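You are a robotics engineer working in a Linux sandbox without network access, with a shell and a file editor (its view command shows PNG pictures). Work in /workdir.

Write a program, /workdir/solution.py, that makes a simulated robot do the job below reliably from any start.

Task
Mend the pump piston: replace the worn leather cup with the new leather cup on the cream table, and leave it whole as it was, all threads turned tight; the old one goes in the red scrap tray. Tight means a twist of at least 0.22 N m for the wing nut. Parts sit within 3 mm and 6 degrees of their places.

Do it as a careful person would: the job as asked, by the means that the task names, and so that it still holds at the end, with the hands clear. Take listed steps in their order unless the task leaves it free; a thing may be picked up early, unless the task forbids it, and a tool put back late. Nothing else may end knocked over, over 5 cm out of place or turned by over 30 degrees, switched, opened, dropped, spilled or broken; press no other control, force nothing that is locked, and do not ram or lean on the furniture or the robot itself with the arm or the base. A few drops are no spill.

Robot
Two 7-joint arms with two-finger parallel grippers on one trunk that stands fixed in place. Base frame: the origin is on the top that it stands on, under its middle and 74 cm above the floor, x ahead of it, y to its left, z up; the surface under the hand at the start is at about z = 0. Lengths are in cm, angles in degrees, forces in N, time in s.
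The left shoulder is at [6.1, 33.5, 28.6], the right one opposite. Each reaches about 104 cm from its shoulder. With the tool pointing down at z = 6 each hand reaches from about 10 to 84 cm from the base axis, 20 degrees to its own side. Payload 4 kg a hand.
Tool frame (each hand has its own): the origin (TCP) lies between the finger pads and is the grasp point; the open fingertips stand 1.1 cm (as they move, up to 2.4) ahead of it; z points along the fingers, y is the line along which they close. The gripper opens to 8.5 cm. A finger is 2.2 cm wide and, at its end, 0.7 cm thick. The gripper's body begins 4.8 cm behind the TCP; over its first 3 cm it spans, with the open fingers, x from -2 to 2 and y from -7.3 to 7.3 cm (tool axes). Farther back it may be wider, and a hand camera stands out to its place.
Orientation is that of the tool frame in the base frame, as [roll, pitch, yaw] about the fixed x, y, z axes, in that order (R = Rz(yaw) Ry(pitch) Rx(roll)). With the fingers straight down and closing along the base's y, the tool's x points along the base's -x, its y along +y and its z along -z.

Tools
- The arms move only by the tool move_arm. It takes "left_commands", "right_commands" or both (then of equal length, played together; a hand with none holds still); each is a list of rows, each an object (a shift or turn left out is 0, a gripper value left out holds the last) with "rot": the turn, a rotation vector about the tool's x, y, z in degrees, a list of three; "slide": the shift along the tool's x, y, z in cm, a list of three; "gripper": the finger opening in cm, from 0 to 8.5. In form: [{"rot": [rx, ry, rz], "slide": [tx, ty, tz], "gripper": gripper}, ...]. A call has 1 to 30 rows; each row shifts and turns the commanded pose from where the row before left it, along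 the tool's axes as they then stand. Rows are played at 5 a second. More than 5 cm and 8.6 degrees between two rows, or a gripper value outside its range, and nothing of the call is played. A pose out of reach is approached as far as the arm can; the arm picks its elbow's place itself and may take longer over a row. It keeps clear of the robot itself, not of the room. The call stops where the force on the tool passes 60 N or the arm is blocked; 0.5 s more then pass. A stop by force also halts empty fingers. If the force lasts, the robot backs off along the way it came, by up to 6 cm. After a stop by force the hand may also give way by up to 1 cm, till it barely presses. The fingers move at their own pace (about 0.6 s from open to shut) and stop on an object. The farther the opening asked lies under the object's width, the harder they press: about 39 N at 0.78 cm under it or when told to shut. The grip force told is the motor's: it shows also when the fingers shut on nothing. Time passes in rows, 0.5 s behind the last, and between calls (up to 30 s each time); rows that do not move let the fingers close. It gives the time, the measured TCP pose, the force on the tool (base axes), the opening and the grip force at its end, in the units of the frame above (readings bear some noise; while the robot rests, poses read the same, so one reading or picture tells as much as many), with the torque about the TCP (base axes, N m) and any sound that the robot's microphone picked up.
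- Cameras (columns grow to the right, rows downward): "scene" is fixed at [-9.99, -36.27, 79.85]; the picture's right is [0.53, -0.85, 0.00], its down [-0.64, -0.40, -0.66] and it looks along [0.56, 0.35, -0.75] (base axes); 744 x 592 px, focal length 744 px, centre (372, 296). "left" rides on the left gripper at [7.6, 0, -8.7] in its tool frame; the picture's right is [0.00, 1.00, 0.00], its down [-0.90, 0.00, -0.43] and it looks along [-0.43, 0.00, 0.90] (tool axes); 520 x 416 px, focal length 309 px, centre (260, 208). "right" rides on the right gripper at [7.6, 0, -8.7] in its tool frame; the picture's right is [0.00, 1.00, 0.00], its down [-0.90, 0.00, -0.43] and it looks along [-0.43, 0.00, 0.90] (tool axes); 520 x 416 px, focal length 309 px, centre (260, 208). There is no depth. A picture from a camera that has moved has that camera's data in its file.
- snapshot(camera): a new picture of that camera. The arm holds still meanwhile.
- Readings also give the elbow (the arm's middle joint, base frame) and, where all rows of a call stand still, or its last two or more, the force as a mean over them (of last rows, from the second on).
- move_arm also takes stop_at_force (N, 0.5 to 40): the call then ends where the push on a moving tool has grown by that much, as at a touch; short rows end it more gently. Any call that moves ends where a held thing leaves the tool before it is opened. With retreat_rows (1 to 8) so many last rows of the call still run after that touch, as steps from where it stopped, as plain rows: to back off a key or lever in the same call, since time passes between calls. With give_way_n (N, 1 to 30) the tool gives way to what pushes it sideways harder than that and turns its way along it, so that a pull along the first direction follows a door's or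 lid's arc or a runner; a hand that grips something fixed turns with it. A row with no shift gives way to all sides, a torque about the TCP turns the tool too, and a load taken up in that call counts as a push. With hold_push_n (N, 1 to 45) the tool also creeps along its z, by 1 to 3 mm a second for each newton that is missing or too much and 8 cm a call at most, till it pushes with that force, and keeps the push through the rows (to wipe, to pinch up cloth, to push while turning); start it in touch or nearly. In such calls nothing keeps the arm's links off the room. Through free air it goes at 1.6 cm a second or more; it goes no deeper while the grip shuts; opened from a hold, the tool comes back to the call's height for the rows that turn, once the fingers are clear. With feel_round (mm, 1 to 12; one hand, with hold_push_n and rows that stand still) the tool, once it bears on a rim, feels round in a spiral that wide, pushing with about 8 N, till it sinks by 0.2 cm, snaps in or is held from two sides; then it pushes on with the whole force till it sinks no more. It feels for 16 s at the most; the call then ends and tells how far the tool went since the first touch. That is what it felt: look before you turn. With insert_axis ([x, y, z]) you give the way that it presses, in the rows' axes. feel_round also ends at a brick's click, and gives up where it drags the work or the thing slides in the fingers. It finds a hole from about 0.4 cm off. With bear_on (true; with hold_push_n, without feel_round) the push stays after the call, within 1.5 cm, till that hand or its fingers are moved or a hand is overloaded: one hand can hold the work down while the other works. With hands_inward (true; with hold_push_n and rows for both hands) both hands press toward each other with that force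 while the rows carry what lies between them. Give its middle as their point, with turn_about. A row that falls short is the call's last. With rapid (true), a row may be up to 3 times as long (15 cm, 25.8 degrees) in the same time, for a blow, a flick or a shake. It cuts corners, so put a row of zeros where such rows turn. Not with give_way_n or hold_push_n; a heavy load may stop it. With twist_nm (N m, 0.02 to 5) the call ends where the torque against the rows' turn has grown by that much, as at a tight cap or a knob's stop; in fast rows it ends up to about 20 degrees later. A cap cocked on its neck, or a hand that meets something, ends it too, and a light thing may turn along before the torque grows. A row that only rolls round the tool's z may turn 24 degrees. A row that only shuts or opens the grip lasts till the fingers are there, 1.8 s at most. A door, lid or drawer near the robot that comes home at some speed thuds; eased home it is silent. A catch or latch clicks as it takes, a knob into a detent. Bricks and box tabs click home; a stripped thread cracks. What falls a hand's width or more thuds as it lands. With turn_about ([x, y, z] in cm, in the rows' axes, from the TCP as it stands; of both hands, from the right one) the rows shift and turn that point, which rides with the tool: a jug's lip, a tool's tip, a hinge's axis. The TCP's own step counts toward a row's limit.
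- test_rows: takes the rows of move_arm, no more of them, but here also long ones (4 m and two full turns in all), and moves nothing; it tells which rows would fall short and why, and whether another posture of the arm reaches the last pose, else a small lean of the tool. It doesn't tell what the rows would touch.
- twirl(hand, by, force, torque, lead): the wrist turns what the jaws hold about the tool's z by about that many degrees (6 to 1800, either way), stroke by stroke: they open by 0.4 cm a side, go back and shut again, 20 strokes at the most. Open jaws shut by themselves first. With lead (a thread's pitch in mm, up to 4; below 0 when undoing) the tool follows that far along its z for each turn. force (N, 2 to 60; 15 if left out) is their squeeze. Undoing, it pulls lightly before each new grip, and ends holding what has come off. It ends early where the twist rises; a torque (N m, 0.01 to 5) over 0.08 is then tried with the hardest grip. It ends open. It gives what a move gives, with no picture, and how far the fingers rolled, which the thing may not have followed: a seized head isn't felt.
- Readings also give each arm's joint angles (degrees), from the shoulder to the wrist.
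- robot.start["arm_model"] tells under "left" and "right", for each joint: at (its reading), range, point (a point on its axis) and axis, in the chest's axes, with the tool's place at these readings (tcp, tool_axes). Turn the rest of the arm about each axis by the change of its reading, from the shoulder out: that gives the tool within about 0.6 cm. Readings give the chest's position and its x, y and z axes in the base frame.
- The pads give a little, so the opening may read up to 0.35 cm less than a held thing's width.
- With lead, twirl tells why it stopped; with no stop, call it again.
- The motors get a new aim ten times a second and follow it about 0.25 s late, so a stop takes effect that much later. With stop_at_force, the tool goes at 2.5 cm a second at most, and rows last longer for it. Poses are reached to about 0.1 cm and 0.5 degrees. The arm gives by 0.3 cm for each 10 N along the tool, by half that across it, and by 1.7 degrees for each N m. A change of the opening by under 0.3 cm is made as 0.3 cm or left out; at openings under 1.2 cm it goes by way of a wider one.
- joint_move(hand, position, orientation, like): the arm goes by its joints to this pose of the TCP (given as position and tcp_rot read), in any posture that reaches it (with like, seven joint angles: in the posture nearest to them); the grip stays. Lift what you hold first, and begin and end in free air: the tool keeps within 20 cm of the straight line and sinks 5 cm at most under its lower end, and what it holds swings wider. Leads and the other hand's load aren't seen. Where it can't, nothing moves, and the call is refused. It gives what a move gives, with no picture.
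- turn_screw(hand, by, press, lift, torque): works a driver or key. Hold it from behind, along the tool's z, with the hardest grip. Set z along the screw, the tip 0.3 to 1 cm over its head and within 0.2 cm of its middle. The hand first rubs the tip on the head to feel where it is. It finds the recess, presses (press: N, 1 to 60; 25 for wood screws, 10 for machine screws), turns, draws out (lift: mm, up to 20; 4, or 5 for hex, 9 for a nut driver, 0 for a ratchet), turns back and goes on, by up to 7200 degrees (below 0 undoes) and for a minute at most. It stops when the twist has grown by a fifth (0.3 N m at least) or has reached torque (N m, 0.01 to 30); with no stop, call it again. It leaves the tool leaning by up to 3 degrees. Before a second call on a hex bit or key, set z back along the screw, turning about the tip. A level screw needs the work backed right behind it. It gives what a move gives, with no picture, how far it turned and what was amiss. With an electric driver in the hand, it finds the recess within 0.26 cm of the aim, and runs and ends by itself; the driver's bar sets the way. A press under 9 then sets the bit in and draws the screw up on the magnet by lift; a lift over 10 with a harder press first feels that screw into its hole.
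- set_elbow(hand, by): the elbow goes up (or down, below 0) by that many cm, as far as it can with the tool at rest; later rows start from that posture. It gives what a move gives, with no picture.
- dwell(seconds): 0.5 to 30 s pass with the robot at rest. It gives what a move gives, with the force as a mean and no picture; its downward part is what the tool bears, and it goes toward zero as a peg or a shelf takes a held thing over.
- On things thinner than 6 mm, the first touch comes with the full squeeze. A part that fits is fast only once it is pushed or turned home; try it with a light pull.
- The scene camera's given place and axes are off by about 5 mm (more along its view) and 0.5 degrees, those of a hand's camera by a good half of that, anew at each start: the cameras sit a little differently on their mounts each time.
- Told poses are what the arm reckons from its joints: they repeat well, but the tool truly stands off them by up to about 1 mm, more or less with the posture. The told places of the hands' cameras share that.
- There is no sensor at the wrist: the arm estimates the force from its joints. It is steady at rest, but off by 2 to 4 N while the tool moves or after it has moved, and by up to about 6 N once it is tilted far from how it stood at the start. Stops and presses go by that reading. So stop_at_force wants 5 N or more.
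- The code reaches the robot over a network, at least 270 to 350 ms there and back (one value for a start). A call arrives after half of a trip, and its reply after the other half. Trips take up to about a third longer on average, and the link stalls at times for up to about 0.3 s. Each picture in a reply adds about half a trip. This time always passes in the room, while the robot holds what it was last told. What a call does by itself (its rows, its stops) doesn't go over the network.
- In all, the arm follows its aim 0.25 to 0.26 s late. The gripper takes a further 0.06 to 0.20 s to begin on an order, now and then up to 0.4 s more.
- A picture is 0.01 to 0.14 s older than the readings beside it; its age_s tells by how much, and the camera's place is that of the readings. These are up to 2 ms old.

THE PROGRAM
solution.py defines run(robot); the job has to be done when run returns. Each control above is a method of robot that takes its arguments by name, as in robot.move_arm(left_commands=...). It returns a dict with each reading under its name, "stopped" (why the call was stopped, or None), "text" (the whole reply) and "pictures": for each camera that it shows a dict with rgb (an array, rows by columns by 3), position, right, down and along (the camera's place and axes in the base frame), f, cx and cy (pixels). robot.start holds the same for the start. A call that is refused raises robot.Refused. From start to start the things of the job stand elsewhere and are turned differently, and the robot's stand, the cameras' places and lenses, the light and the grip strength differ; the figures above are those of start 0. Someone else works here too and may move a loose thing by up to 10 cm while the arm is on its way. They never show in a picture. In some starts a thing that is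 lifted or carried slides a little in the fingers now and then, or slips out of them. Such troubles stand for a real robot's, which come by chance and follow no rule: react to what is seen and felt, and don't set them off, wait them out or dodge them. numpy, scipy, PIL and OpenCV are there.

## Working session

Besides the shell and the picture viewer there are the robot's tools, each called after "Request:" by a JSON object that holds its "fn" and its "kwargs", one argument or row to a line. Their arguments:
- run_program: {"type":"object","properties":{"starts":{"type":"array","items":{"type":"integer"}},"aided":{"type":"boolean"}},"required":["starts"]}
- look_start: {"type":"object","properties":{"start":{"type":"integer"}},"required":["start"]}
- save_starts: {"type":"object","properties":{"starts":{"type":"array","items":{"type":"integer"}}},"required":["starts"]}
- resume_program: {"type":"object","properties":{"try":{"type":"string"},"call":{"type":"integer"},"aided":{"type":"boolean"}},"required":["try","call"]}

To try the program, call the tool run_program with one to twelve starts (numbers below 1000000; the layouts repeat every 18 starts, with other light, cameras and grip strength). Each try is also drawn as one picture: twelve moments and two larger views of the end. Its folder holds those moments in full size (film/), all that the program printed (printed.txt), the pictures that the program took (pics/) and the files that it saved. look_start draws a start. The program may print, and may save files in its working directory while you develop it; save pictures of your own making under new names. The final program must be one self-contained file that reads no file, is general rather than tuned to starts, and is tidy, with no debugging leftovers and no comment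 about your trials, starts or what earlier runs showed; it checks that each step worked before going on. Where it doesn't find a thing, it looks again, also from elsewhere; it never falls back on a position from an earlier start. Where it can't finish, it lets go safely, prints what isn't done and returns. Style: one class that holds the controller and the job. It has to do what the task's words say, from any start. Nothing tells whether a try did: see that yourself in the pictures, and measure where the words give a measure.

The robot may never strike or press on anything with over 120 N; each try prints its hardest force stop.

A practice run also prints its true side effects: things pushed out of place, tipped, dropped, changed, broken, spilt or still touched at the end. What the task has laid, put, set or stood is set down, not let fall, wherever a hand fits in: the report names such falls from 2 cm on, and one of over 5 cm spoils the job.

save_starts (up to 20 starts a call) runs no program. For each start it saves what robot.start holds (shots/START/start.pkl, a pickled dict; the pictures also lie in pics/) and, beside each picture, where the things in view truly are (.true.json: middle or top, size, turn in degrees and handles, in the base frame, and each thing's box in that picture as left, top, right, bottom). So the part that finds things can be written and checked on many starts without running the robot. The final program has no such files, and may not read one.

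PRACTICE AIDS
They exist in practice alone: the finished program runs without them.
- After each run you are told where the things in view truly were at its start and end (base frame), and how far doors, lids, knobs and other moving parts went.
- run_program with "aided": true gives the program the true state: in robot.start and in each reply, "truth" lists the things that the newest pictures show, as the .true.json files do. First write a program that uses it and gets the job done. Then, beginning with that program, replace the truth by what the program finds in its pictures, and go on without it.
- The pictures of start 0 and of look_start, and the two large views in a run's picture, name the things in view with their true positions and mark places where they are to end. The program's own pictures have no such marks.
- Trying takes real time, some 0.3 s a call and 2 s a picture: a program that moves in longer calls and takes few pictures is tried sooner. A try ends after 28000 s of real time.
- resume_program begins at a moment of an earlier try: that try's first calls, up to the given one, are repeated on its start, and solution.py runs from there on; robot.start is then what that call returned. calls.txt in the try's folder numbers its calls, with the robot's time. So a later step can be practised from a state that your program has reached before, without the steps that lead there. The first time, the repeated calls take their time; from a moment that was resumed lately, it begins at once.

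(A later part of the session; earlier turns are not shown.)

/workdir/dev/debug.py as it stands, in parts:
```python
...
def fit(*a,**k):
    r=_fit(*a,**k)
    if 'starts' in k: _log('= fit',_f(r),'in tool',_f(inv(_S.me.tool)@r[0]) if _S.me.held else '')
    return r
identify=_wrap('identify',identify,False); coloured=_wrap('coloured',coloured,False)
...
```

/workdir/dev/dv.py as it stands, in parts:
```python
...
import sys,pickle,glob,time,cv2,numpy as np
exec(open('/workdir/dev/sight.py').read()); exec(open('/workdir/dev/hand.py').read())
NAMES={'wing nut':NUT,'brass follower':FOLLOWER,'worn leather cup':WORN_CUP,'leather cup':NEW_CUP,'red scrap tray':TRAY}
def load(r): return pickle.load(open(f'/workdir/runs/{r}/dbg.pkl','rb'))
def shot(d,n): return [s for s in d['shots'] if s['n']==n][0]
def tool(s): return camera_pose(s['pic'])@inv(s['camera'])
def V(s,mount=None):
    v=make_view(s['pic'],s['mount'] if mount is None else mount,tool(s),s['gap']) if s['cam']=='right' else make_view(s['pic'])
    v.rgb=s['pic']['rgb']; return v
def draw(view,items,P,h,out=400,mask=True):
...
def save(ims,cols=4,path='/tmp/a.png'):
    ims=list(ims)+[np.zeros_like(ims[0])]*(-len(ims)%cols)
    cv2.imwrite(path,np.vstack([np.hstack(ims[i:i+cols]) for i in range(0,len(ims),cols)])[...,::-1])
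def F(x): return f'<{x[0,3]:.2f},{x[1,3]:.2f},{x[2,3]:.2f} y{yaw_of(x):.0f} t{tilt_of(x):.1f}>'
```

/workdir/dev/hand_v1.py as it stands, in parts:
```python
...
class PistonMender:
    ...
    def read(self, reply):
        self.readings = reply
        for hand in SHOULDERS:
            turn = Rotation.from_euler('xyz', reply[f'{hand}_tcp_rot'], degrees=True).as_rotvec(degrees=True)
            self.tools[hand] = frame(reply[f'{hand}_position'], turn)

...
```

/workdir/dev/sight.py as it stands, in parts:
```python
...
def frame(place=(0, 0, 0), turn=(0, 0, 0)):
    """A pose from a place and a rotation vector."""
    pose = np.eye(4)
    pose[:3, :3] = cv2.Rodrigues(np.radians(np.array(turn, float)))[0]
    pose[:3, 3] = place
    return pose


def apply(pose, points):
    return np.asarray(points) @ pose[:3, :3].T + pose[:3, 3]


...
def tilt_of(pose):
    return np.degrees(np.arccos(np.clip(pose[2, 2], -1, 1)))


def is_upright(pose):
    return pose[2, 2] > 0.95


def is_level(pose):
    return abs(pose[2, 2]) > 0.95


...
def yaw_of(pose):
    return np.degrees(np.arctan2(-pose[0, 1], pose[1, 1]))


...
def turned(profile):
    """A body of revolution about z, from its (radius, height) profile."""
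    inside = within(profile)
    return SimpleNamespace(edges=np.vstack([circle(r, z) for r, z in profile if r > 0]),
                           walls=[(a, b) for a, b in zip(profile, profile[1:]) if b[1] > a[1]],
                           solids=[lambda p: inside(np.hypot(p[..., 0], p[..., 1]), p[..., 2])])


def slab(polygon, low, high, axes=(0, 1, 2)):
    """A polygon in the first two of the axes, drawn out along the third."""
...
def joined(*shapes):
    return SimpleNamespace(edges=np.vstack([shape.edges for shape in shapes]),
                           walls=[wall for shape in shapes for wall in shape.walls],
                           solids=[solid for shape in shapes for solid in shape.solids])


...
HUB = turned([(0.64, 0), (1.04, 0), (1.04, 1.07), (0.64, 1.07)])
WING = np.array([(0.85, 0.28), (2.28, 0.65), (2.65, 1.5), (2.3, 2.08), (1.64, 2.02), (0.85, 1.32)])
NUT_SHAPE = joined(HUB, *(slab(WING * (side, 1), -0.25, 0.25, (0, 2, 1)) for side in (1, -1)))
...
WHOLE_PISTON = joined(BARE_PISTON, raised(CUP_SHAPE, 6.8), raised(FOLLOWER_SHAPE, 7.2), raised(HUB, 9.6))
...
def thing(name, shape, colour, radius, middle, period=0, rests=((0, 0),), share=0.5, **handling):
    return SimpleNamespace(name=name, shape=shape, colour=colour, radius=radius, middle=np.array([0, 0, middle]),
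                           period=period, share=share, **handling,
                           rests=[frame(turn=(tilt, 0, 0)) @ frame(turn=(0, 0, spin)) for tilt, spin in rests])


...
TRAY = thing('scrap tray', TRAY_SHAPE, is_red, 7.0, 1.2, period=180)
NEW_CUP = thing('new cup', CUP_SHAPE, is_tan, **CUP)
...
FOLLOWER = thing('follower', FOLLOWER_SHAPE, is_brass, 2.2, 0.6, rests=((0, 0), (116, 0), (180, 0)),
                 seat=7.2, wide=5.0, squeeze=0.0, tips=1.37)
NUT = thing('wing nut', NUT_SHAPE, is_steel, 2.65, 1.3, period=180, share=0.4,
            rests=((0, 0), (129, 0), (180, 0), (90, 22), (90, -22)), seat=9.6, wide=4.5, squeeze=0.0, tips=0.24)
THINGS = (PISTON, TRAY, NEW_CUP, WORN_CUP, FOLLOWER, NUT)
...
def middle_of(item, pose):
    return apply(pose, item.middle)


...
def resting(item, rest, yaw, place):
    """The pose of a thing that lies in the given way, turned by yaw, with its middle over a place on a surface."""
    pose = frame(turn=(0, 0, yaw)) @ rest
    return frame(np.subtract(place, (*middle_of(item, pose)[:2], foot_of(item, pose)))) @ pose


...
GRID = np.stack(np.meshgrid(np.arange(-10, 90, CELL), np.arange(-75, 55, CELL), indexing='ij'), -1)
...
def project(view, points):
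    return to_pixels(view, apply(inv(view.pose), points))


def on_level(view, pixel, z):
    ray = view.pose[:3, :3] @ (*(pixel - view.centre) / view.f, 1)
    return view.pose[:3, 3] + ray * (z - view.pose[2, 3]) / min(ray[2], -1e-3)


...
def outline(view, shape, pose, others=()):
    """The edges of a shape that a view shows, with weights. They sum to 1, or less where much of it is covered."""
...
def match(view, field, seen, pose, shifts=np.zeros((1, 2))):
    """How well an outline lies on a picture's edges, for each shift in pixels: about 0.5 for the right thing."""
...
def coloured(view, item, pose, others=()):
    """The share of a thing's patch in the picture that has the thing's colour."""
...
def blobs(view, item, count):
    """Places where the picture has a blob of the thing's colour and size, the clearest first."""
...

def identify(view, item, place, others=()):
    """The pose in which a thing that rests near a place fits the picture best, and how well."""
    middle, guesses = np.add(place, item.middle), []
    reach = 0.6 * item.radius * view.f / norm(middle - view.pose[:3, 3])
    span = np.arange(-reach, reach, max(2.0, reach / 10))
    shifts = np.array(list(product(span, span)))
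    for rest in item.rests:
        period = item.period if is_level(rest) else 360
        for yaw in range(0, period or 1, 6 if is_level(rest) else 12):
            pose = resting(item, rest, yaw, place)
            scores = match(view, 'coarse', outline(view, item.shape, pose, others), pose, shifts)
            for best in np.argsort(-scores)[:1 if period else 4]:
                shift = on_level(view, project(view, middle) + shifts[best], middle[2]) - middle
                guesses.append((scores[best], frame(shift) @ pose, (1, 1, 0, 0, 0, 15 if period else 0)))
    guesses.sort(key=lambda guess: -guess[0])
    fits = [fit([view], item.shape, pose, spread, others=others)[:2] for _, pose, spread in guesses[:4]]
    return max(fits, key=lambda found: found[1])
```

```bash
cd /workdir && cat > /tmp/t1.py <<'E'
exec(open('/workdir/dev/dv.py').read())
from multiprocessing import Pool
jobs=[]
for r in ('016_start11','016_start14'):
    d=load(r)
    for s in d['shots']:
        t=s['truth'].get('wing nut')
        if t and t['tilt']>60 and not s['held'] and t['centre'][2]<1.5: jobs.append((r,s))
def f(j):
    r,s=j; t=s['truth']['wing nut']; v=V(s)
    u=project(v,np.array(t['centre'],float))
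    if not(20<u[0]<v.clear.shape[1]-20 and 20<u[1]<v.clear.shape[0]-20): return None
    others=[(WHOLE_PISTON,s['places']['piston'])]
    p,sc=identify(v,NUT,(*t['centre'][:2],0),others)
    T=tool(s); az=np.degrees(np.arctan2(p[1,2],p[0,2]))
    return f"{r[-2:]} #{s['n']} {s['cam'][0]} z{T[2,3]:.0f} y{yaw_of(T):.0f} l{180-tilt_of(T):.0f} | T y{t['yaw']} t{t['tilt']} | az{az:.0f} t{tilt_of(p):.0f} d{norm(apply(p,(0,0,1.04))[:2]-t['centre'][:2]):.2f} s{sc:.2f} c{coloured(v,NUT,p,others):.2f}"
with Pool(8) as P:
    out=[o for o in P.map(f,jobs) if o]
print(len(out)); print('\n'.join(out[::2]))
E
nproc; time python /tmp/t1.py
```

```text
2
160
11 #122 r z31 y-134 l15 | T y-124.0 t129 | az145 t129 d0.13 s0.46 c0.99
11 #141 r z11 y-134 l1 | T y-124.0 t129 | az145 t129 d0.12 s0.38 c0.80
11 #165 r z31 y179 l15 | T y-124.0 t129 | az-90 t129 d1.92 s0.00 c0.00
11 #171 r z17 y165 l0 | T y-124.0 t129 | az147 t129 d0.12 s0.44 c0.99
11 #175 r z2 y165 l1 | T y-124.0 t129 | az146 t129 d0.13 s0.45 c0.75
11 #195 r z7 y-120 l1 | T y-124.0 t129 | az146 t129 d0.09 s0.43 c0.75
11 #217 r z8 y146 l1 | T y-124.0 t129 | az147 t129 d0.08 s0.54 c0.86
11 #234 r z16 y-33 l0 | T y54.0 t129 | az146 t129 d0.09 s0.32 c0.84
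11 #239 r z31 y-140 l15 | T y54.0 t129 | az145 t129 d0.07 s0.45 c0.98
11 #245 r z31 y-140 l15 | T y54.0 t129 | az144 t129 d0.11 s0.45 c0.98
11 #250 r z8 y145 l0 | T y54.0 t129 | az145 t129 d0.09 s0.55 c0.86
11 #265 r z11 y-35 l1 | T y-126.0 t129 | az0 t0 d0.71 s0.35 c0.94
11 #271 r z8 y146 l1 | T y-126.0 t129 | az-33 t129 d0.13 s0.39 c0.75
11 #282 r z17 y147 l0 | T y-178.0 t129 | az-86 t129 d0.10 s0.38 c0.97
11 #286 r z8 y-87 l1 | T y-178.0 t129 | az-87 t129 d0.12 s0.49 c0.88
11 #301 r z11 y114 l0 | T y22.0 t129 | az113 t129 d0.12 s0.59 c0.93
11 #307 r z8 y-69 l0 | T y22.0 t129 | az110 t129 d0.10 s0.36 c0.78
11 #312 r z31 y-125 l15 | T y22.0 t129 | az112 t129 d0.08 s0.42 c0.92
11 #318 r z31 y-125 l15 | T y22.0 t129 | az112 t129 d0.06 s0.42 c0.95
11 #323 r z8 y-70 l0 | T y22.0 t129 | az110 t129 d0.14 s0.38 c0.76
11 #339 r z16 y-69 l0 | T y15.0 t129 | az106 t129 d0.14 s0.37 c0.89
11 #344 r z31 y-127 l15 | T y15.0 t129 | az106 t129 d0.10 s0.43 c0.93
11 #349 r z8 y-76 l1 | T y15.0 t129 | az103 t129 d0.15 s0.35 c0.76
11 #364 r z11 y-61 l4 | T y32.0 t129 | az119 t129 d0.07 s0.38 c0.76
11 #370 r z31 y-117 l15 | T y32.0 t129 | az122 t129 d0.06 s0.43 c0.89
11 #376 r z31 y-117 l15 | T y32.0 t129 | az121 t129 d0.07 s0.46 c0.94
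11 #381 r z8 y-60 l1 | T y32.0 t129 | az120 t129 d0.10 s0.38 c0.77
11 #397 r z16 y-59 l0 | T y29.0 t129 | az116 t129 d0.11 s0.34 c0.84
11 #402 r z31 y-119 l15 | T y29.0 t129 | az119 t129 d0.11 s0.45 c0.93
11 #408 r z31 y-119 l15 | T y29.0 t129 | az119 t129 d0.11 s0.45 c0.93
11 #414 r z31 y-119 l15 | T y29.0 t129 | az120 t129 d0.13 s0.43 c0.94
11 #420 r z31 y-119 l15 | T y29.0 t129 | az119 t129 d0.13 s0.42 c0.91
11 #425 r z8 y-62 l0 | T y29.0 t129 | az117 t129 d0.12 s0.40 c0.77
11 #440 r z11 y-64 l3 | T y27.0 t129 | az114 t129 d0.10 s0.39 c0.79
11 #445 r z8 y-61 l1 | T y27.0 t129 | az115 t129 d0.13 s0.39 c0.77
11 #456 r z17 y-65 l0 | T y22.0 t129 | az110 t129 d0.14 s0.37 c0.83
11 #460 r z8 y-69 l0 | T y22.0 t129 | az110 t129 d0.12 s0.38 c0.77
11 #472 r z16 y-70 l1 | T y26.0 t129 | az114 t129 d0.07 s0.37 c0.85
11 #477 r z31 y-126 l15 | T y26.0 t129 | az115 t129 d0.03 s0.45 c0.94
11 #483 r z31 y-126 l15 | T y26.0 t129 | az116 t129 d0.07 s0.43 c0.86
11 #489 r z31 y-126 l15 | T y26.0 t129 | az115 t129 d0.04 s0.44 c0.92
11 #494 r z8 y-63 l0 | T y26.0 t129 | az113 t129 d0.06 s0.39 c0.79
11 #507 r z11 y-71 l2 | T y22.0 t129 | az110 t129 d0.08 s0.39 c0.78
11 #513 r z31 y-125 l15 | T y22.0 t129 | az111 t129 d0.10 s0.41 c0.95
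11 #518 r z8 y-69 l0 | T y22.0 t129 | az110 t129 d0.08 s0.41 c0.76
11 #534 r z17 y-71 l1 | T y-13.0 t90 | az77 t90 d0.13 s0.31 c0.89
11 #538 s z64 y141 l75 | T y-13.0 t90 | az76 t90 d0.29 s0.31 c0.95
11 #544 s z64 y141 l75 | T y-13.0 t90 | az76 t90 d0.27 s0.32 c0.96
11 #549 s z64 y141 l75 | T y-13.0 t90 | az76 t90 d0.27 s0.32 c0.96
11 #554 s z64 y141 l75 | T y-13.0 t90 | az76 t90 d0.29 s0.31 c0.96
11 #560 s z64 y141 l75 | T y-13.0 t90 | az76 t90 d0.27 s0.32 c0.95
11 #565 s z64 y141 l75 | T y-13.0 t90 | az76 t90 d0.28 s0.32 c0.95
11 #571 s z64 y141 l75 | T y-13.0 t90 | az76 t90 d0.27 s0.32 c0.96
11 #576 r z31 y-29 l1 | T y-13.0 t90 | az77 t90 d0.14 s0.33 c0.86
11 #581 r z31 y-29 l1 | T y-13.0 t90 | az80 t90 d0.32 s0.37 c0.86
11 #587 s z64 y141 l75 | T y-13.0 t90 | az-90 t90 d0.33 s0.26 c0.89
11 #592 s z64 y141 l75 | T y-13.0 t90 | az76 t90 d0.27 s0.33 c0.95
11 #598 s z64 y141 l75 | T y-13.0 t90 | az76 t90 d0.29 s0.30 c0.96
11 #603 r z31 y-29 l1 | T y-13.0 t90 | az81 t90 d0.32 s0.33 c0.88
11 #608 s z64 y141 l75 | T y-13.0 t90 | az-90 t90 d0.33 s0.26 c0.86
11 #614 r z31 y-88 l15 | T y-13.0 t90 | az110 t129 d0.67 s0.24 c0.60
11 #617 r z31 y-29 l0 | T y-13.0 t90 | az75 t90 d0.17 s0.38 c0.85
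11 #620 s z64 y141 l75 | T y-13.0 t90 | az-92 t90 d0.36 s0.25 c0.93
11 #626 r z31 y-88 l15 | T y-13.0 t90 | az69 t90 d1.53 s0.26 c0.64
11 #629 r z31 y-29 l0 | T y-13.0 t90 | az75 t90 d0.17 s0.37 c0.82
14 #116 r z31 y-152 l15 | T y84.0 t90 | az174 t90 d0.07 s0.45 c1.00
14 #121 r z18 y-140 l0 | T y84.0 t90 | az179 t90 d0.23 s0.27 c0.92
14 #137 r z17 y-140 l0 | T y84.0 t90 | az173 t90 d0.39 s0.29 c0.91
14 #158 r z31 y-151 l15 | T y84.0 t90 | az168 t90 d0.16 s0.31 c0.94
14 #165 r z6 y-15 l1 | T y84.0 t90 | az-113 t90 d1.41 s0.22 c0.96
14 #185 r z16 y-150 l1 | T y84.0 t90 | az171 t90 d0.17 s0.39 c0.87
14 #189 r z4 y-150 l0 | T y84.0 t90 | az0 t0 d2.32 s0.02 c0.00
14 #205 r z16 y174 l1 | T y84.0 t90 | az172 t90 d0.10 s0.42 c0.91
14 #214 r z16 y172 l0 | T y84.0 t90 | az173 t90 d0.07 s0.41 c0.91
14 #223 r z16 y172 l0 | T y84.0 t90 | az172 t90 d0.10 s0.41 c0.90
14 #232 r z16 y171 l1 | T y84.0 t90 | az172 t90 d0.11 s0.43 c0.91
14 #241 r z17 y171 l0 | T y84.0 t90 | az172 t90 d0.10 s0.42 c0.91
14 #250 r z16 y172 l1 | T y84.0 t90 | az172 t90 d0.11 s0.43 c0.91
14 #259 r z16 y172 l1 | T y84.0 t90 | az172 t90 d0.07 s0.43 c0.91
14 #268 r z16 y171 l1 | T y84.0 t90 | az173 t90 d0.08 s0.41 c0.91
real	1m18.143s
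user	2m32.386s
sys	0m1.469s
```

```bash
cd /workdir && cat > /tmp/t2.py <<'E'
exec(open('/workdir/dev/dv.py').read())
ims=[]
D={r:load(r) for r in ('016_start11','016_start14')}
for r,n in [('11',217),('11',271),('11',265),('11',327),('11',534),('11',536),('14',207),('14',205)]:
    d=D['016_start'+r]; s=min(d['shots'],key=lambda s:abs(s['n']-n)); t=s['truth']['wing nut']; v=V(s)
    p,sc=identify(v,NUT,(*t['centre'][:2],0),[(WHOLE_PISTON,s['places']['piston'])]); print(r,s['n'],F(tool(s)),F(p),sc)
    ims+= [draw(v,[],t['centre'],3.4,mask=False),draw(v,[(NUT_SHAPE,p)],t['centre'],3.4)]
save(ims)
E
python /tmp/t2.py
```

```text
11 217 <37.50,-7.80,7.92 y146 t179.5> <38.43,-8.37,1.50 y57 t129.0> 0.5387931112670623
11 271 <36.03,-4.98,7.90 y146 t179.2> <35.18,-4.34,1.50 y-123 t129.0> 0.3871764522092299
11 265 <36.05,-5.13,11.01 y-35 t179.1> <35.31,-4.50,0.00 y54 t0.0> 0.34878930398317365
11 328 <31.67,6.14,2.77 y-70 t140.1> <32.43,4.12,1.50 y24 t129.0> 0.42473052771707
11 534 <31.79,5.14,16.51 y-71 t179.2> <32.56,2.41,1.21 y-103 t90.0> 0.31285463042702943
11 537 <32.00,4.85,30.98 y-124 t164.8> <32.57,2.28,1.21 y-103 t90.0> 0.3316145088480583
14 207 <42.88,-10.25,7.97 y172 t179.3> <44.19,-10.41,1.21 y171 t90.0> 0.3944932455232995
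14 205 <42.67,-10.11,16.46 y174 t179.5> <44.18,-10.36,1.21 y172 t90.0> 0.422010886675771
```

View /tmp/a.png

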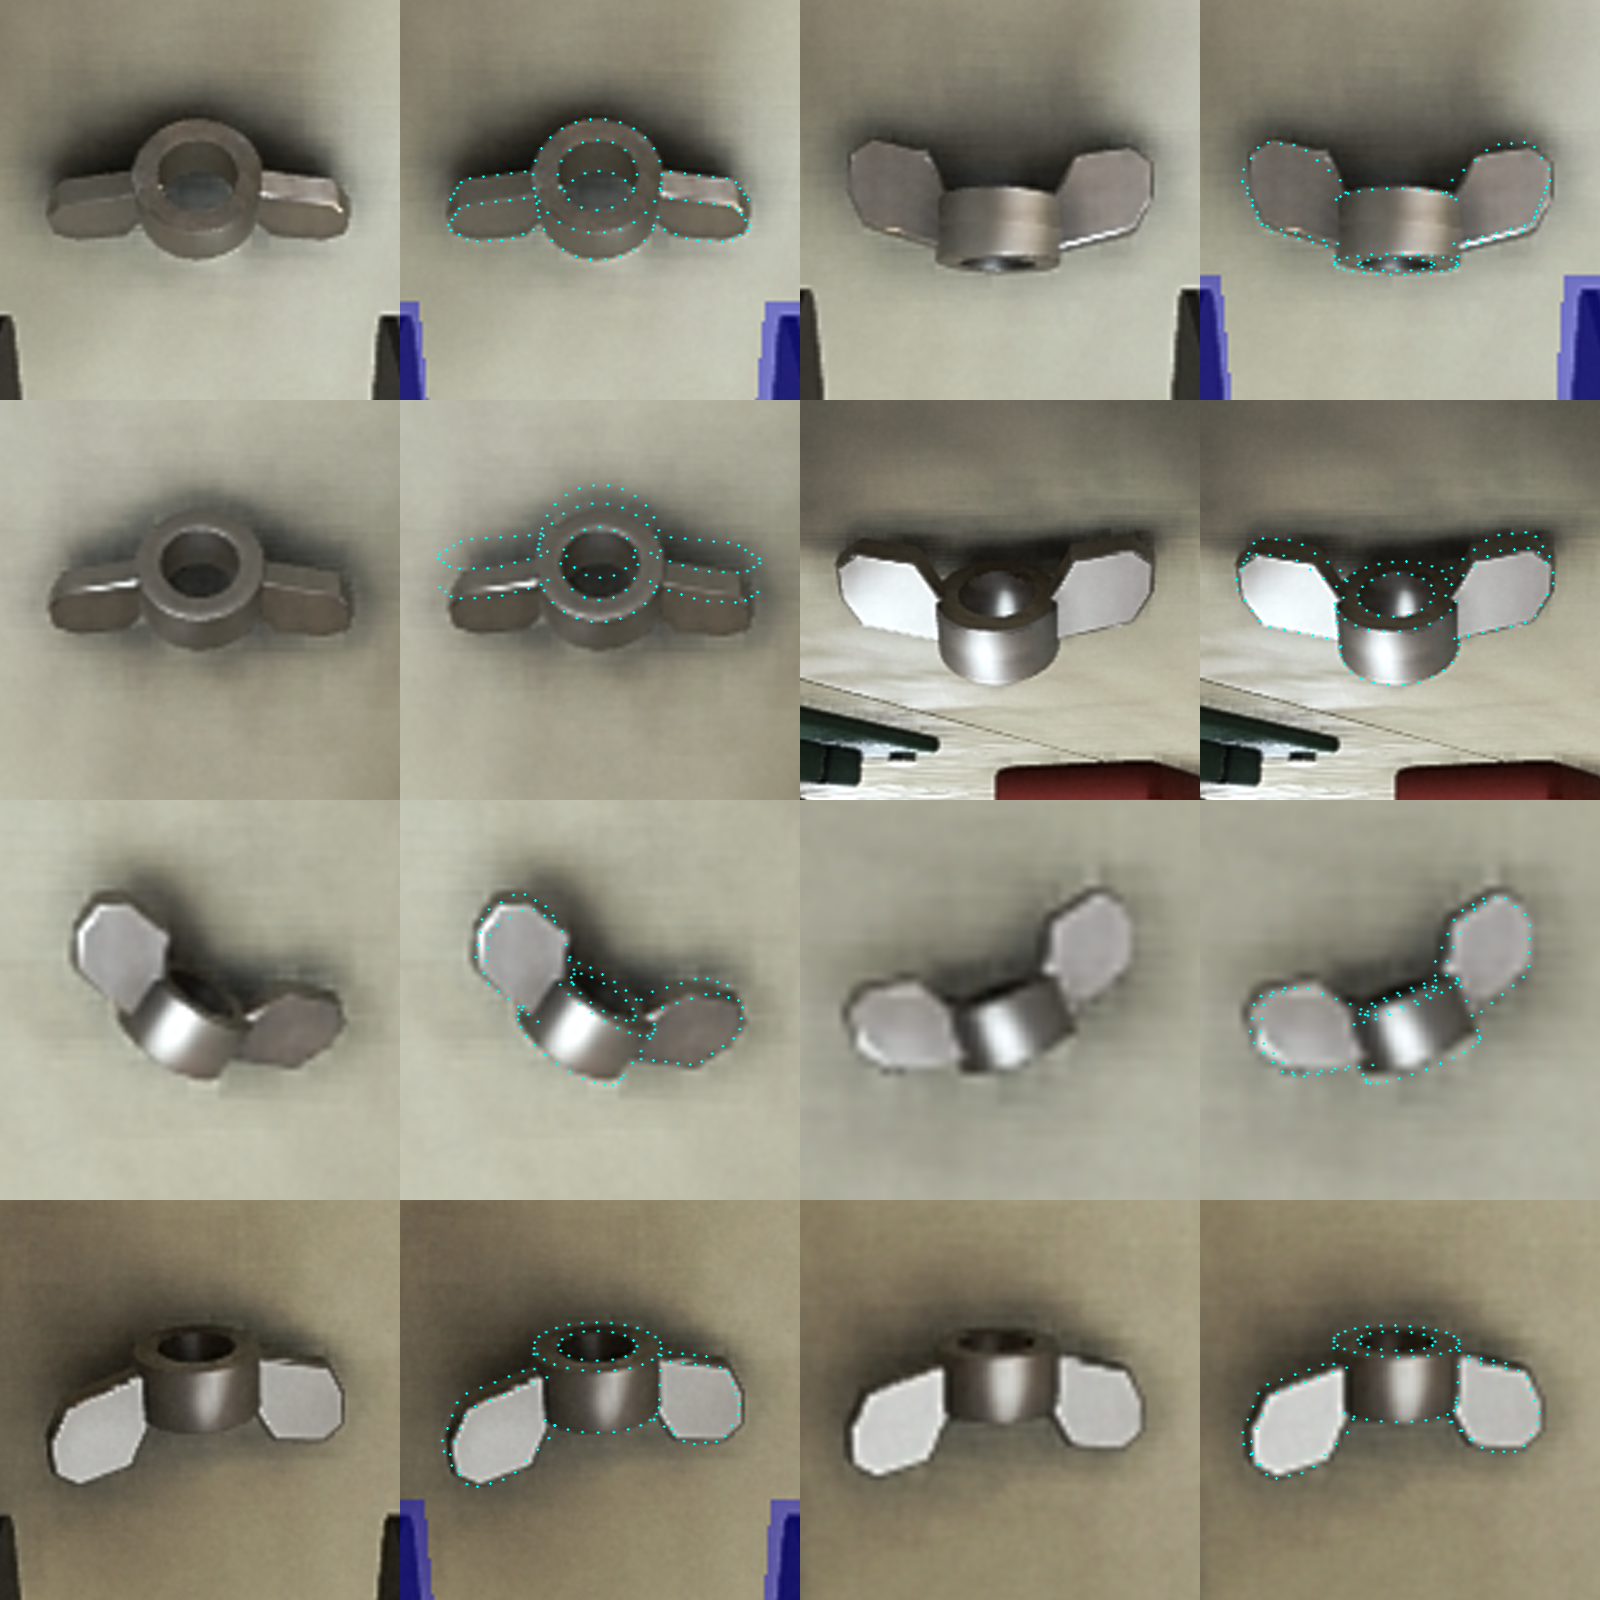

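```bash
cd /workdir && cat > /tmp/t3.py <<'E'
exec(open('/workdir/dev/dv.py').read())
D={r:load(r) for r in ('016_start11','016_start14','016_start2','016_start5')}
sel=[('11',n) for n in (217,271,265,328,534,286,301,307,171,195,537,386)]+[('14',207),('14',205),('14',185),('14',116)]
for r in ('2','5'):
    c=[s['n'] for s in D['016_start'+r]['shots'] if not s['held'] and s['truth'].get('wing nut',{}).get('centre',[0,0,9])[2]<1.3 and norm(tool(s)[:2,3]-s['truth']['wing nut']['centre'][:2])<2]
    sel+=[(r,n) for n in c[:4]]
items=[]
for r,n in sel:
    s=min(D['016_start'+r]['shots'],key=lambda s:abs(s['n']-n)); t=s['truth']['wing nut']; v=V(s)
    kind=0 if t['tilt']<5 else 1 if t['tilt']>100 else 2
    best=None
    for k in ([kind] if kind<2 else [2,3]):
        it=thing('x',NUT_SHAPE,is_steel,2.65,1.3,period=180,rests=[((0,0),(129,0),(90,19),(90,-19))[k]])
        p,sc=identify(v,it,(*t['centre'][:2],0))
        if best is None or sc>best[0]: best=(sc,k,p)
    sc,k,p=best; items.append([v,k,p]); print(r,s['n'],k,F(p),round(sc,2))
pickle.dump([(dict(vars(v)),k,p) for v,k,p in items],open('/tmp/nutviews.pkl','wb'))
E
python /tmp/t3.py
cat > /tmp/t4.py <<'E'
exec(open('/workdir/dev/dv.py').read())
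items=[[SimpleNamespace(**v),k,p] for v,k,p in pickle.load(open('/tmp/nutviews.pkl','rb'))]
x=np.array([1.04,1.07,0.64,0.25, 0.28, 2.28,0.65, 2.65,1.5, 2.3,2.08, 1.64,2.02, 1.32, 129,19, 0.0])
def build(x):
    R,H,r,t=x[:4]; hub=turned([(r,0),(R,0),(R,H),(r,H)])
    w=np.array([(0.85,x[4]),x[5:7],x[7:9],x[9:11],x[11:13],(0.85,x[13])])
    sh=joined(hub,*(slab(w*(s,1),-t,t,(0,2,1)) for s in (1,-1)))
    return thing('x',sh,is_steel,2.65,1.3,period=180,rests=((0,0),(x[14],0),(90,x[15]),(90,-x[15])))
def place(it,k,p):
    yaw=yaw_of(p) if k==0 else np.degrees(np.arctan2(p[1,2],p[0,2]))+90
    return resting(it,it.rests[k],yaw,(*middle_of(it,p)[:2],0))
def score(x):
    it=build(x); out=[]
    for v,k,p in items:
        q=place(it,k,p); out.append(match(v,'fine',outline(v,it.shape,q),q)[0])
    return np.array(out)
st=np.array([.03]*14+[1,1,0])
for rnd in range(5):
    it=build(x)
    for e in items: e[2]=fit([e[0]],it.shape,place(it,e[1],e[2]),(1,1,0,0,0,15))[0]
    best=score(x).mean()
    for i in range(16):
        for sg in (1,-1):
            for _ in range(6):
                y=x.copy(); y[i]+=sg*st[i]; s=score(y).mean()
                if s<=best: break
                x,best=y,s
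    print(round(best,3),np.round(x,2).tolist(),flush=True)
print(np.round(score(x),2))
E
time python /tmp/t4.py
```

```text
11 217 1 <38.43,-8.37,1.50 y57 t129.0> 0.54
11 271 1 <35.18,-4.34,1.50 y-123 t129.0> 0.39
11 265 1 <35.18,-4.41,1.50 y-126 t129.0> 0.49
11 328 1 <32.43,4.12,1.50 y24 t129.0> 0.42
11 534 2 <32.57,2.37,1.08 y-101 t90.0> 0.32
11 286 1 <32.83,-3.67,1.50 y-177 t129.0> 0.49
11 301 1 <32.44,4.16,1.50 y23 t129.0> 0.59
11 307 1 <32.40,4.08,1.50 y20 t129.0> 0.36
11 171 1 <38.40,-8.35,1.50 y57 t129.0> 0.44
11 195 1 <38.48,-8.36,1.50 y56 t129.0> 0.43
11 537 2 <32.59,2.28,1.08 y-102 t90.0> 0.35
11 386 1 <26.52,6.00,1.50 y33 t129.0> 0.48
14 207 3 <44.12,-10.39,1.08 y172 t90.0> 0.43
14 205 3 <44.15,-10.35,1.08 y173 t90.0> 0.43
14 185 3 <44.10,-10.31,1.08 y172 t90.0> 0.41
14 116 3 <44.07,-10.35,1.08 y174 t90.0> 0.45
2 116 0 <48.13,-18.92,0.00 y15 t0.0> 0.46
2 206 0 <48.11,-18.91,0.00 y15 t0.0> 0.47
2 208 0 <48.11,-18.95,0.00 y16 t0.0> 0.42
2 210 0 <48.08,-18.87,0.00 y14 t0.0> 0.44
5 129 0 <14.09,9.16,-0.00 y61 t0.0> 0.52
5 220 0 <14.09,9.15,0.00 y61 t0.0> 0.51
5 222 0 <14.09,9.15,0.00 y60 t0.0> 0.53
5 224 0 <14.05,9.12,0.00 y61 t0.0> 0.6
0.462 [1.04, 1.07, 0.64, 0.25, 0.25, 2.31, 0.71, 2.56, 1.53, 2.3, 2.02, 1.64, 2.02, 1.29, 129.0, 19.0, 0.0]
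0.467 [1.04, 1.07, 0.64, 0.25, 0.25, 2.31, 0.71, 2.56, 1.5, 2.27, 2.02, 1.64, 2.02, 1.29, 129.0, 19.0, 0.0]
0.47 [1.04, 1.07, 0.64, 0.25, 0.25, 2.31, 0.68, 2.59, 1.5, 2.27, 2.02, 1.64, 2.02, 1.29, 129.0, 19.0, 0.0]
0.469 [1.04, 1.07, 0.64, 0.25, 0.25, 2.31, 0.68, 2.59, 1.5, 2.27, 2.02, 1.64, 2.02, 1.29, 129.0, 19.0, 0.0]
0.47 [1.04, 1.07, 0.64, 0.25, 0.25, 2.31, 0.68, 2.59, 1.5, 2.3, 2.02, 1.64, 2.02, 1.29, 129.0, 19.0, 0.0]
[0.55 0.39 0.5  0.44 0.36 0.51 0.6  0.38 0.45 0.44 0.35 0.48 0.47 0.47
 0.42 0.47 0.47 0.44 0.45 0.45 0.51 0.51 0.55 0.62]
real	0m10.871s
user	0m10.960s
sys	0m0.112s
```

```bash
cd /workdir && python - <<'E'
import re
s=open('dev/sight.py').read()
s=s.replace("WING = np.array([(0.85, 0.28), (2.28, 0.65), (2.65, 1.5), (2.3, 2.08), (1.64, 2.02), (0.85, 1.32)])","WING = np.array([(0.85, 0.25), (2.31, 0.68), (2.6, 1.5), (2.29, 2.03), (1.64, 2.02), (0.85, 1.3)])")
s=s.replace("NUT_SHAPE, is_steel, 2.65, 1.3,","NUT_SHAPE, is_steel, 2.6, 1.5,").replace("(90, 22), (90, -22)","(90, 18), (90, -18)")
old=s[s.index("def identify("):]
new='''def identify(view, item, place, others=()):
    """The pose in which a thing that rests near a place fits the picture best, and how well."""
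    middle, fits = np.add(place, item.middle), []
    reach = 0.6 * item.radius * view.f / norm(middle - view.pose[:3, 3])
    span = np.arange(-reach, reach, max(2.0, reach / 10))
    shifts = np.array(list(product(span, span)))
    for rest in item.rests:
        period, guesses = item.period if is_level(rest) else 360, []
        for yaw in range(0, period or 1, 6 if is_level(rest) else 10):
            pose = resting(item, rest, yaw, place)
            scores = match(view, 'coarse', outline(view, item.shape, pose, others), pose, shifts)
            guesses += [(scores[best], shifts[best], pose) for best in np.argsort(-scores)[:1 if period else 4]]
        for _, shift, pose in sorted(guesses, key=lambda guess: -guess[0])[:4 if is_upright(rest) else 2]:
            centre = middle_of(item, pose)
            pose = frame(on_level(view, project(view, centre) + shift, centre[2]) - centre) @ pose
            fits.append(fit([view], item.shape, pose, (1, 1, 0, 0, 0, 15 if period else 0), others=others)[:2])
    return max(fits, key=lambda found: found[1])
'''
open('dev/sight.py','w').write(s.replace(old,new))
E
cat > /tmp/t5.py <<'E'
exec(open('/workdir/dev/dv.py').read())
from multiprocessing import Pool
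import random; random.seed(1)
jobs=[]
for r in sorted(glob.glob('/workdir/runs/016_start*')):
    d=load(r.split('/')[-1]); S=[s for s in d['shots'] if s['n']>30 and 'piston' in s['places'] and not s['held'] and (s['cam']=='scene' or tool(s)[2,3]>15)]
    for s in random.sample(S,min(len(S),7 if '11' not in r[-2:] else 16)): jobs.append((r[-2:],s,d['votes']))
def f(j):
    r,s,votes=j; v=V(s); out=[]; others=[(WHOLE_PISTON,s['places']['piston'])]
    for name,it in NAMES.items():
        if it is TRAY or name not in s['truth']: continue
        t=s['truth'][name]
        for b in blobs(v,it,5):
            if (votes[norm(GRID - b, axis=2) < it.radius + 5] < 0).mean() > 0.65: continue
            p,sc=identify(v,it,(*b,0),others); c=coloured(v,it,p,others)
            dd=norm(apply(p,(0,0,1))[:2]-t['centre'][:2])
            out.append((name,r,s['n'],s['cam'],round(tool(s)[2,3]),dd<1.5 and t['centre'][2]<2,round(sc,2),round(c,2),round(tilt_of(p)),t['tilt'],np.round(p[:2,3],1).tolist(),round(norm(p[:2,3]-s['places']['piston'][:2,3]),1)))
    return out
with Pool(2) as P: out=sum(P.map(f,jobs),[])
pickle.dump(out,open('/tmp/fp.pkl','wb'))
for name,it in NAMES.items():
    if it is TRAY: continue
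    T=sorted([o for o in out if o[0]==name and o[5]],key=lambda o:o[6]); Fa=sorted([o for o in out if o[0]==name and not o[5] and o[7]>it.share],key=lambda o:-o[6])
    print(name,len(T),len(Fa),'wrong rest',[o[1:] for o in T if abs(o[8]-o[9])>15])
    for o in T[:5]: print('  T',o[1:])
    for o in Fa[:7]: print('  F',o[1:])
E
time python /tmp/t5.py
```

```text
wing nut 64 216 wrong rest [('11', 211, 'right', 17, True, np.float64(0.25), np.float64(0.93), 90, 129, [38.6, -9.2], np.float64(12.3)), ('t4', 165, 'right', 31, True, np.float64(0.32), np.float64(0.92), 180, 0, [48.2, -20.7], np.float64(14.6)), ('t9', 198, 'right', 17, True, np.float64(0.34), np.float64(0.97), 180, 0, [46.6, -20.0], np.float64(14.9))]
  T ('11', 598, 'scene', 64, True, np.float64(0.24), np.float64(0.9), 90, 90, [32.7, 4.6], np.float64(23.3))
  T ('11', 211, 'right', 17, True, np.float64(0.25), np.float64(0.93), 90, 129, [38.6, -9.2], np.float64(12.3))
  T ('11', 595, 'scene', 64, True, np.float64(0.27), np.float64(0.89), 90, 90, [32.7, 4.5], np.float64(23.3))
  T ('14', 156, 'right', 31, True, np.float64(0.27), np.float64(0.93), 90, 90, [45.0, -9.7], np.float64(8.2))
  T ('t3', 204, 'right', 16, True, np.float64(0.27), np.float64(0.61), 0, 0, [46.0, -15.5], np.float64(13.9))
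  F ('12', 172, 'right', 18, np.False_, np.float64(0.42), np.float64(0.89), 129, 0, [21.1, -24.8], np.float64(6.7))
  F ('12', 180, 'right', 17, np.False_, np.float64(0.41), np.float64(0.83), 129, 0, [21.2, -24.9], np.float64(6.7))
  F ('12', 32, 'right', 31, np.False_, np.float64(0.38), np.float64(0.99), 90, 0, [-3.2, 3.1], np.float64(39.6))
  F ('13', 137, 'right', 17, np.False_, np.float64(0.38), np.float64(0.99), 129, 0, [25.7, -1.2], np.float64(6.7))
  F ('17', 183, 'right', 18, np.False_, np.float64(0.38), np.float64(0.7), 129, 0, [24.6, -27.9], np.float64(6.6))
  F ('t2', 32, 'right', 31, np.False_, np.float64(0.37), np.float64(0.81), 129, 0, [35.7, -11.6], np.float64(6.7))
  F ('17', 134, 'right', 18, np.False_, np.float64(0.36), np.float64(0.58), 129, 0, [24.5, -27.9], np.float64(6.6))
brass follower 27 17 wrong rest [('12', 140, 'right', 17, True, np.float64(0.24), np.float64(0.92), 180, 0, [41.7, -24.4], np.float64(14.6))]
  T ('12', 172, 'right', 18, True, np.float64(0.23), np.float64(0.86), 0, 0, [42.0, -25.3], np.float64(15.0))
  T ('12', 188, 'right', 18, True, np.float64(0.24), np.float64(0.86), 0, 0, [42.0, -25.3], np.float64(15.0))
  T ('12', 140, 'right', 17, True, np.float64(0.24), np.float64(0.92), 180, 0, [41.7, -24.4], np.float64(14.6))
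  T ('t3', 173, 'right', 31, True, np.float64(0.3), np.float64(0.86), 0, 0, [29.9, -5.0], np.float64(15.5))
  T ('14', 156, 'right', 31, True, np.float64(0.56), np.float64(0.9), 0, 0, [51.8, -15.1], np.float64(15.3))
  F ('11', 598, 'scene', 64, False, np.float64(0.34), np.float64(0.59), 180, 0, [31.1, -19.1], np.float64(0.6))
  F ('11', 568, 'scene', 64, False, np.float64(0.33), np.float64(0.58), 180, 0, [30.9, -19.1], np.float64(0.5))
  F ('11', 595, 'scene', 64, False, np.float64(0.33), np.float64(0.58), 180, 0, [31.0, -19.1], np.float64(0.6))
  F ('t5', 309, 'right', 31, False, np.float64(0.3), np.float64(0.52), 180, 0, [28.5, 5.5], np.float64(0.4))
  F ('t5', 169, 'right', 31, np.False_, np.float64(0.3), np.float64(0.54), 180, 0, [28.5, 5.4], np.float64(0.4))
  F ('11', 242, 'right', 17, False, np.float64(0.29), np.float64(0.81), 180, 0, [30.6, -18.8], np.float64(0.2))
  F ('13', 158, 'right', 31, np.False_, np.float64(0.29), np.float64(0.78), 180, 0, [28.4, 5.3], np.float64(0.4))
worn leather cup 18 41 wrong rest [('t9', 305, 'right', 31, True, np.float64(0.46), np.float64(0.85), 180, 0, [67.0, -1.3], np.float64(27.6)), ('t4', 167, 'right', 31, True, np.float64(0.49), np.float64(0.82), 180, 0, [71.9, -1.3], np.float64(27.4)), ('t5', 307, 'right', 31, True, np.float64(0.56), np.float64(0.81), 180, 0, [33.8, -22.3], np.float64(27.8)), ('t2', 291, 'right', 31, True, np.float64(0.57), np.float64(0.84), 180, 0, [66.6, -1.0], np.float64(27.2)), ('t5', 309, 'right', 31, True, np.float64(0.57), np.float64(0.83), 180, 0, [33.8, -22.2], np.float64(27.8)), ('t2', 156, 'right', 31, True, np.float64(0.58), np.float64(0.82), 180, 0, [66.6, -1.0], np.float64(27.1)), ('t5', 169, 'right', 31, True, np.float64(0.58), np.float64(0.82), 180, 0, [33.8, -22.3], np.float64(27.8)), ('t2',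 154, 'right', 31, True, np.float64(0.6), np.float64(0.82), 180, 0, [66.7, -1.0], np.float64(27.2)), ('t7', 310, 'right', 31, True, np.float64(0.62), np.float64(0.81), 180, 0, [66.9, -1.0], np.float64(27.4)), ('13', 158, 'right', 31, True, np.float64(0.65), np.float64(0.8), 180, 0, [33.5, -22.3], np.float64(27.7))]
  T ('t9', 171, 'right', 31, True, np.float64(0.45), np.float64(0.83), 0, 0, [66.9, -1.4], np.float64(27.5))
  T ('t9', 305, 'right', 31, True, np.float64(0.46), np.float64(0.85), 180, 0, [67.0, -1.3], np.float64(27.6))
  T ('t4', 167, 'right', 31, True, np.float64(0.49), np.float64(0.82), 180, 0, [71.9, -1.3], np.float64(27.4))
  T ('t4', 165, 'right', 31, True, np.float64(0.5), np.float64(0.81), 0, 0, [72.0, -1.1], np.float64(27.6))
  T ('t4', 288, 'right', 31, True, np.float64(0.51), np.float64(0.82), 0, 0, [72.0, -1.1], np.float64(27.6))
  F ('13', 32, 'right', 31, np.False_, np.float64(0.27), np.float64(0.79), 180, 0, [3.4, 0.4], np.float64(25.5))
  F ('13', 181, 'right', 17, np.False_, np.float64(0.23), np.float64(0.59), 180, 0, [2.0, 2.7], np.float64(26.5))
  F ('13', 243, 'right', 16, np.False_, np.float64(0.23), np.float64(0.75), 180, 0, [0.3, 0.1], np.float64(28.6))
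  F ('13', 227, 'right', 16, np.False_, np.float64(0.23), np.float64(0.76), 180, 0, [0.4, -0.1], np.float64(28.6))
  F ('13', 137, 'right', 17, np.False_, np.float64(0.22), np.float64(0.64), 180, 0, [1.8, 2.7], np.float64(26.7))
  F ('12', 32, 'right', 31, np.False_, np.float64(0.2), np.float64(0.79), 180, 0, [2.8, 1.8], np.float64(34.3))
  F ('17', 31, 'right', 31, np.False_, np.float64(0.2), np.float64(0.74), 180, 0, [1.3, 3.9], np.float64(41.8))
leather cup 31 28 wrong rest [('t4', 167, 'right', 31, True, np.float64(0.4), np.float64(0.47), 180, 0, [33.5, -14.2], np.float64(13.9)), ('t4', 165, 'right', 31, True, np.float64(0.43), np.float64(0.46), 180, 0, [33.5, -14.3], np.float64(13.9)), ('t2', 32, 'right', 31, True, np.float64(0.52), np.float64(0.86), 180, 0, [47.1, 1.7], np.float64(10.8)), ('12', 32, 'right', 31, True, np.float64(0.55), np.float64(0.88), 180, 0, [12.8, 5.2], np.float64(31.0)), ('14', 31, 'right', 31, True, np.float64(0.55), np.float64(0.85), 180, 0, [34.0, -1.9], np.float64(10.9)), ('17', 31, 'right', 31, True, np.float64(0.55), np.float64(0.87), 180, 0, [16.5, -14.6], np.float64(18.2)), ('t7', 32, 'right', 31, True, np.float64(0.56), np.float64(0.88), 180, 0, [37.8, 6.7], np.float64(13.4)), ('13', 32, 'right', 31, True, np.float64(0.57), np.float64(0.86), 180, 0, [32.3, 18.9], np.float64(14.5))]
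  T ('14', 156, 'right', 31, True, np.float64(0.33), np.float64(0.94), 0, 0, [33.8, -2.0], np.float64(11.2))
  T ('t4', 167, 'right', 31, True, np.float64(0.4), np.float64(0.47), 180, 0, [33.5, -14.2], np.float64(13.9))
  T ('t4', 165, 'right', 31, True, np.float64(0.43), np.float64(0.46), 180, 0, [33.5, -14.3], np.float64(13.9))
  T ('t2', 156, 'right', 31, True, np.float64(0.52), np.float64(0.89), 0, 0, [46.9, 1.5], np.float64(10.5))
  T ('t2', 32, 'right', 31, True, np.float64(0.52), np.float64(0.86), 180, 0, [47.1, 1.7], np.float64(10.8))
  F ('11', 598, 'scene', 64, np.False_, np.float64(0.27), np.float64(0.72), 180, 0, [31.7, -19.9], np.float64(1.6))
  F ('11', 568, 'scene', 64, np.False_, np.float64(0.27), np.float64(0.72), 180, 0, [31.7, -19.9], np.float64(1.6))
  F ('t5', 175, 'right', 17, np.False_, np.float64(0.27), np.float64(0.63), 180, 0, [27.7, 3.4], np.float64(1.9))
  F ('11', 169, 'right', 16, np.False_, np.float64(0.26), np.float64(0.61), 180, 0, [29.6, -18.9], np.float64(1.2))
  F ('11', 595, 'scene', 64, np.False_, np.float64(0.26), np.float64(0.7), 180, 0, [31.7, -19.9], np.float64(1.6))
  F ('t5', 169, 'right', 31, np.False_, np.float64(0.25), np.float64(0.71), 180, 0, [28.1, 6.2], np.float64(1.3))
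  F ('t7', 174, 'right', 16, np.False_, np.float64(0.25), np.float64(0.59), 180, 0, [39.6, -7.6], np.float64(1.2))
real	4m54.469s
user	9m43.391s
sys	0m0.490s
```

```bash
cd /workdir && cat > /tmp/t6.py <<'E'
exec(open('/workdir/dev/dv.py').read())
ims=[]
for r,n,xy,it in [('12',172,(21.1,-24.8),NUT),('13',137,(25.7,-1.2),NUT),('12',32,(-3.2,3.1),NUT),('11',211,(37.8,-8.0),NUT),('4',165,(48.2,-20.7),NUT),('3',204,(46,-15.5),NUT),('12',172,(42,-25.3),FOLLOWER),('14',156,(33.8,-2),NEW_CUP)]:
    s=shot(load('016_start'+r),n); v=V(s); others=[(WHOLE_PISTON,s['places']['piston'])]
    b=min(blobs(v,it,5),key=lambda b:norm(b-xy))
    p,sc=identify(v,it,(*b,0),others); print(r,n,b,F(tool(s)),F(p),round(sc,2))
    ims+= [draw(v,[],(*b,1),5,mask=False),draw(v,[(it.shape,p)]+others,(*b,1),5)]
save(ims)
E
python /tmp/t6.py
```

```text
12 172 [ 22.5 -23. ] <27.51,-22.23,17.51 y-152 t180.0> <21.15,-24.77,1.48 y-69 t129.0> 0.42
13 137 [26.   0.5] <28.66,4.92,17.41 y-120 t180.0> <25.71,-1.20,1.48 y-19 t129.0> 0.38
12 32 [-2.5  2.5] <12.79,5.27,31.15 y-100 t164.5> <-3.16,3.08,1.04 y-93 t90.0> 0.38
11 211 [37.  -9.5] <30.54,-18.58,17.49 y-149 t180.0> <38.62,-9.25,1.04 y-40 t90.0> 0.25
4 165 [ 48.  -20.5] <59.89,-7.05,30.91 y-154 t165.2> <48.16,-20.67,2.03 y-21 t180.0> 0.32
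3 204 [ 45. -16.] <30.26,-5.22,16.45 y-135 t180.0> <46.02,-15.53,0.00 y-0 t0.0> 0.27
12 172 [ 41.  -25.5] <27.51,-22.23,17.51 y-152 t180.0> <42.00,-25.29,0.00 y-0 t0.0> 0.23
14 156 [34.  -3.5] <58.95,-3.89,31.00 y-151 t164.9> <33.76,-2.00,-0.00 y-0 t0.0> 0.33
```

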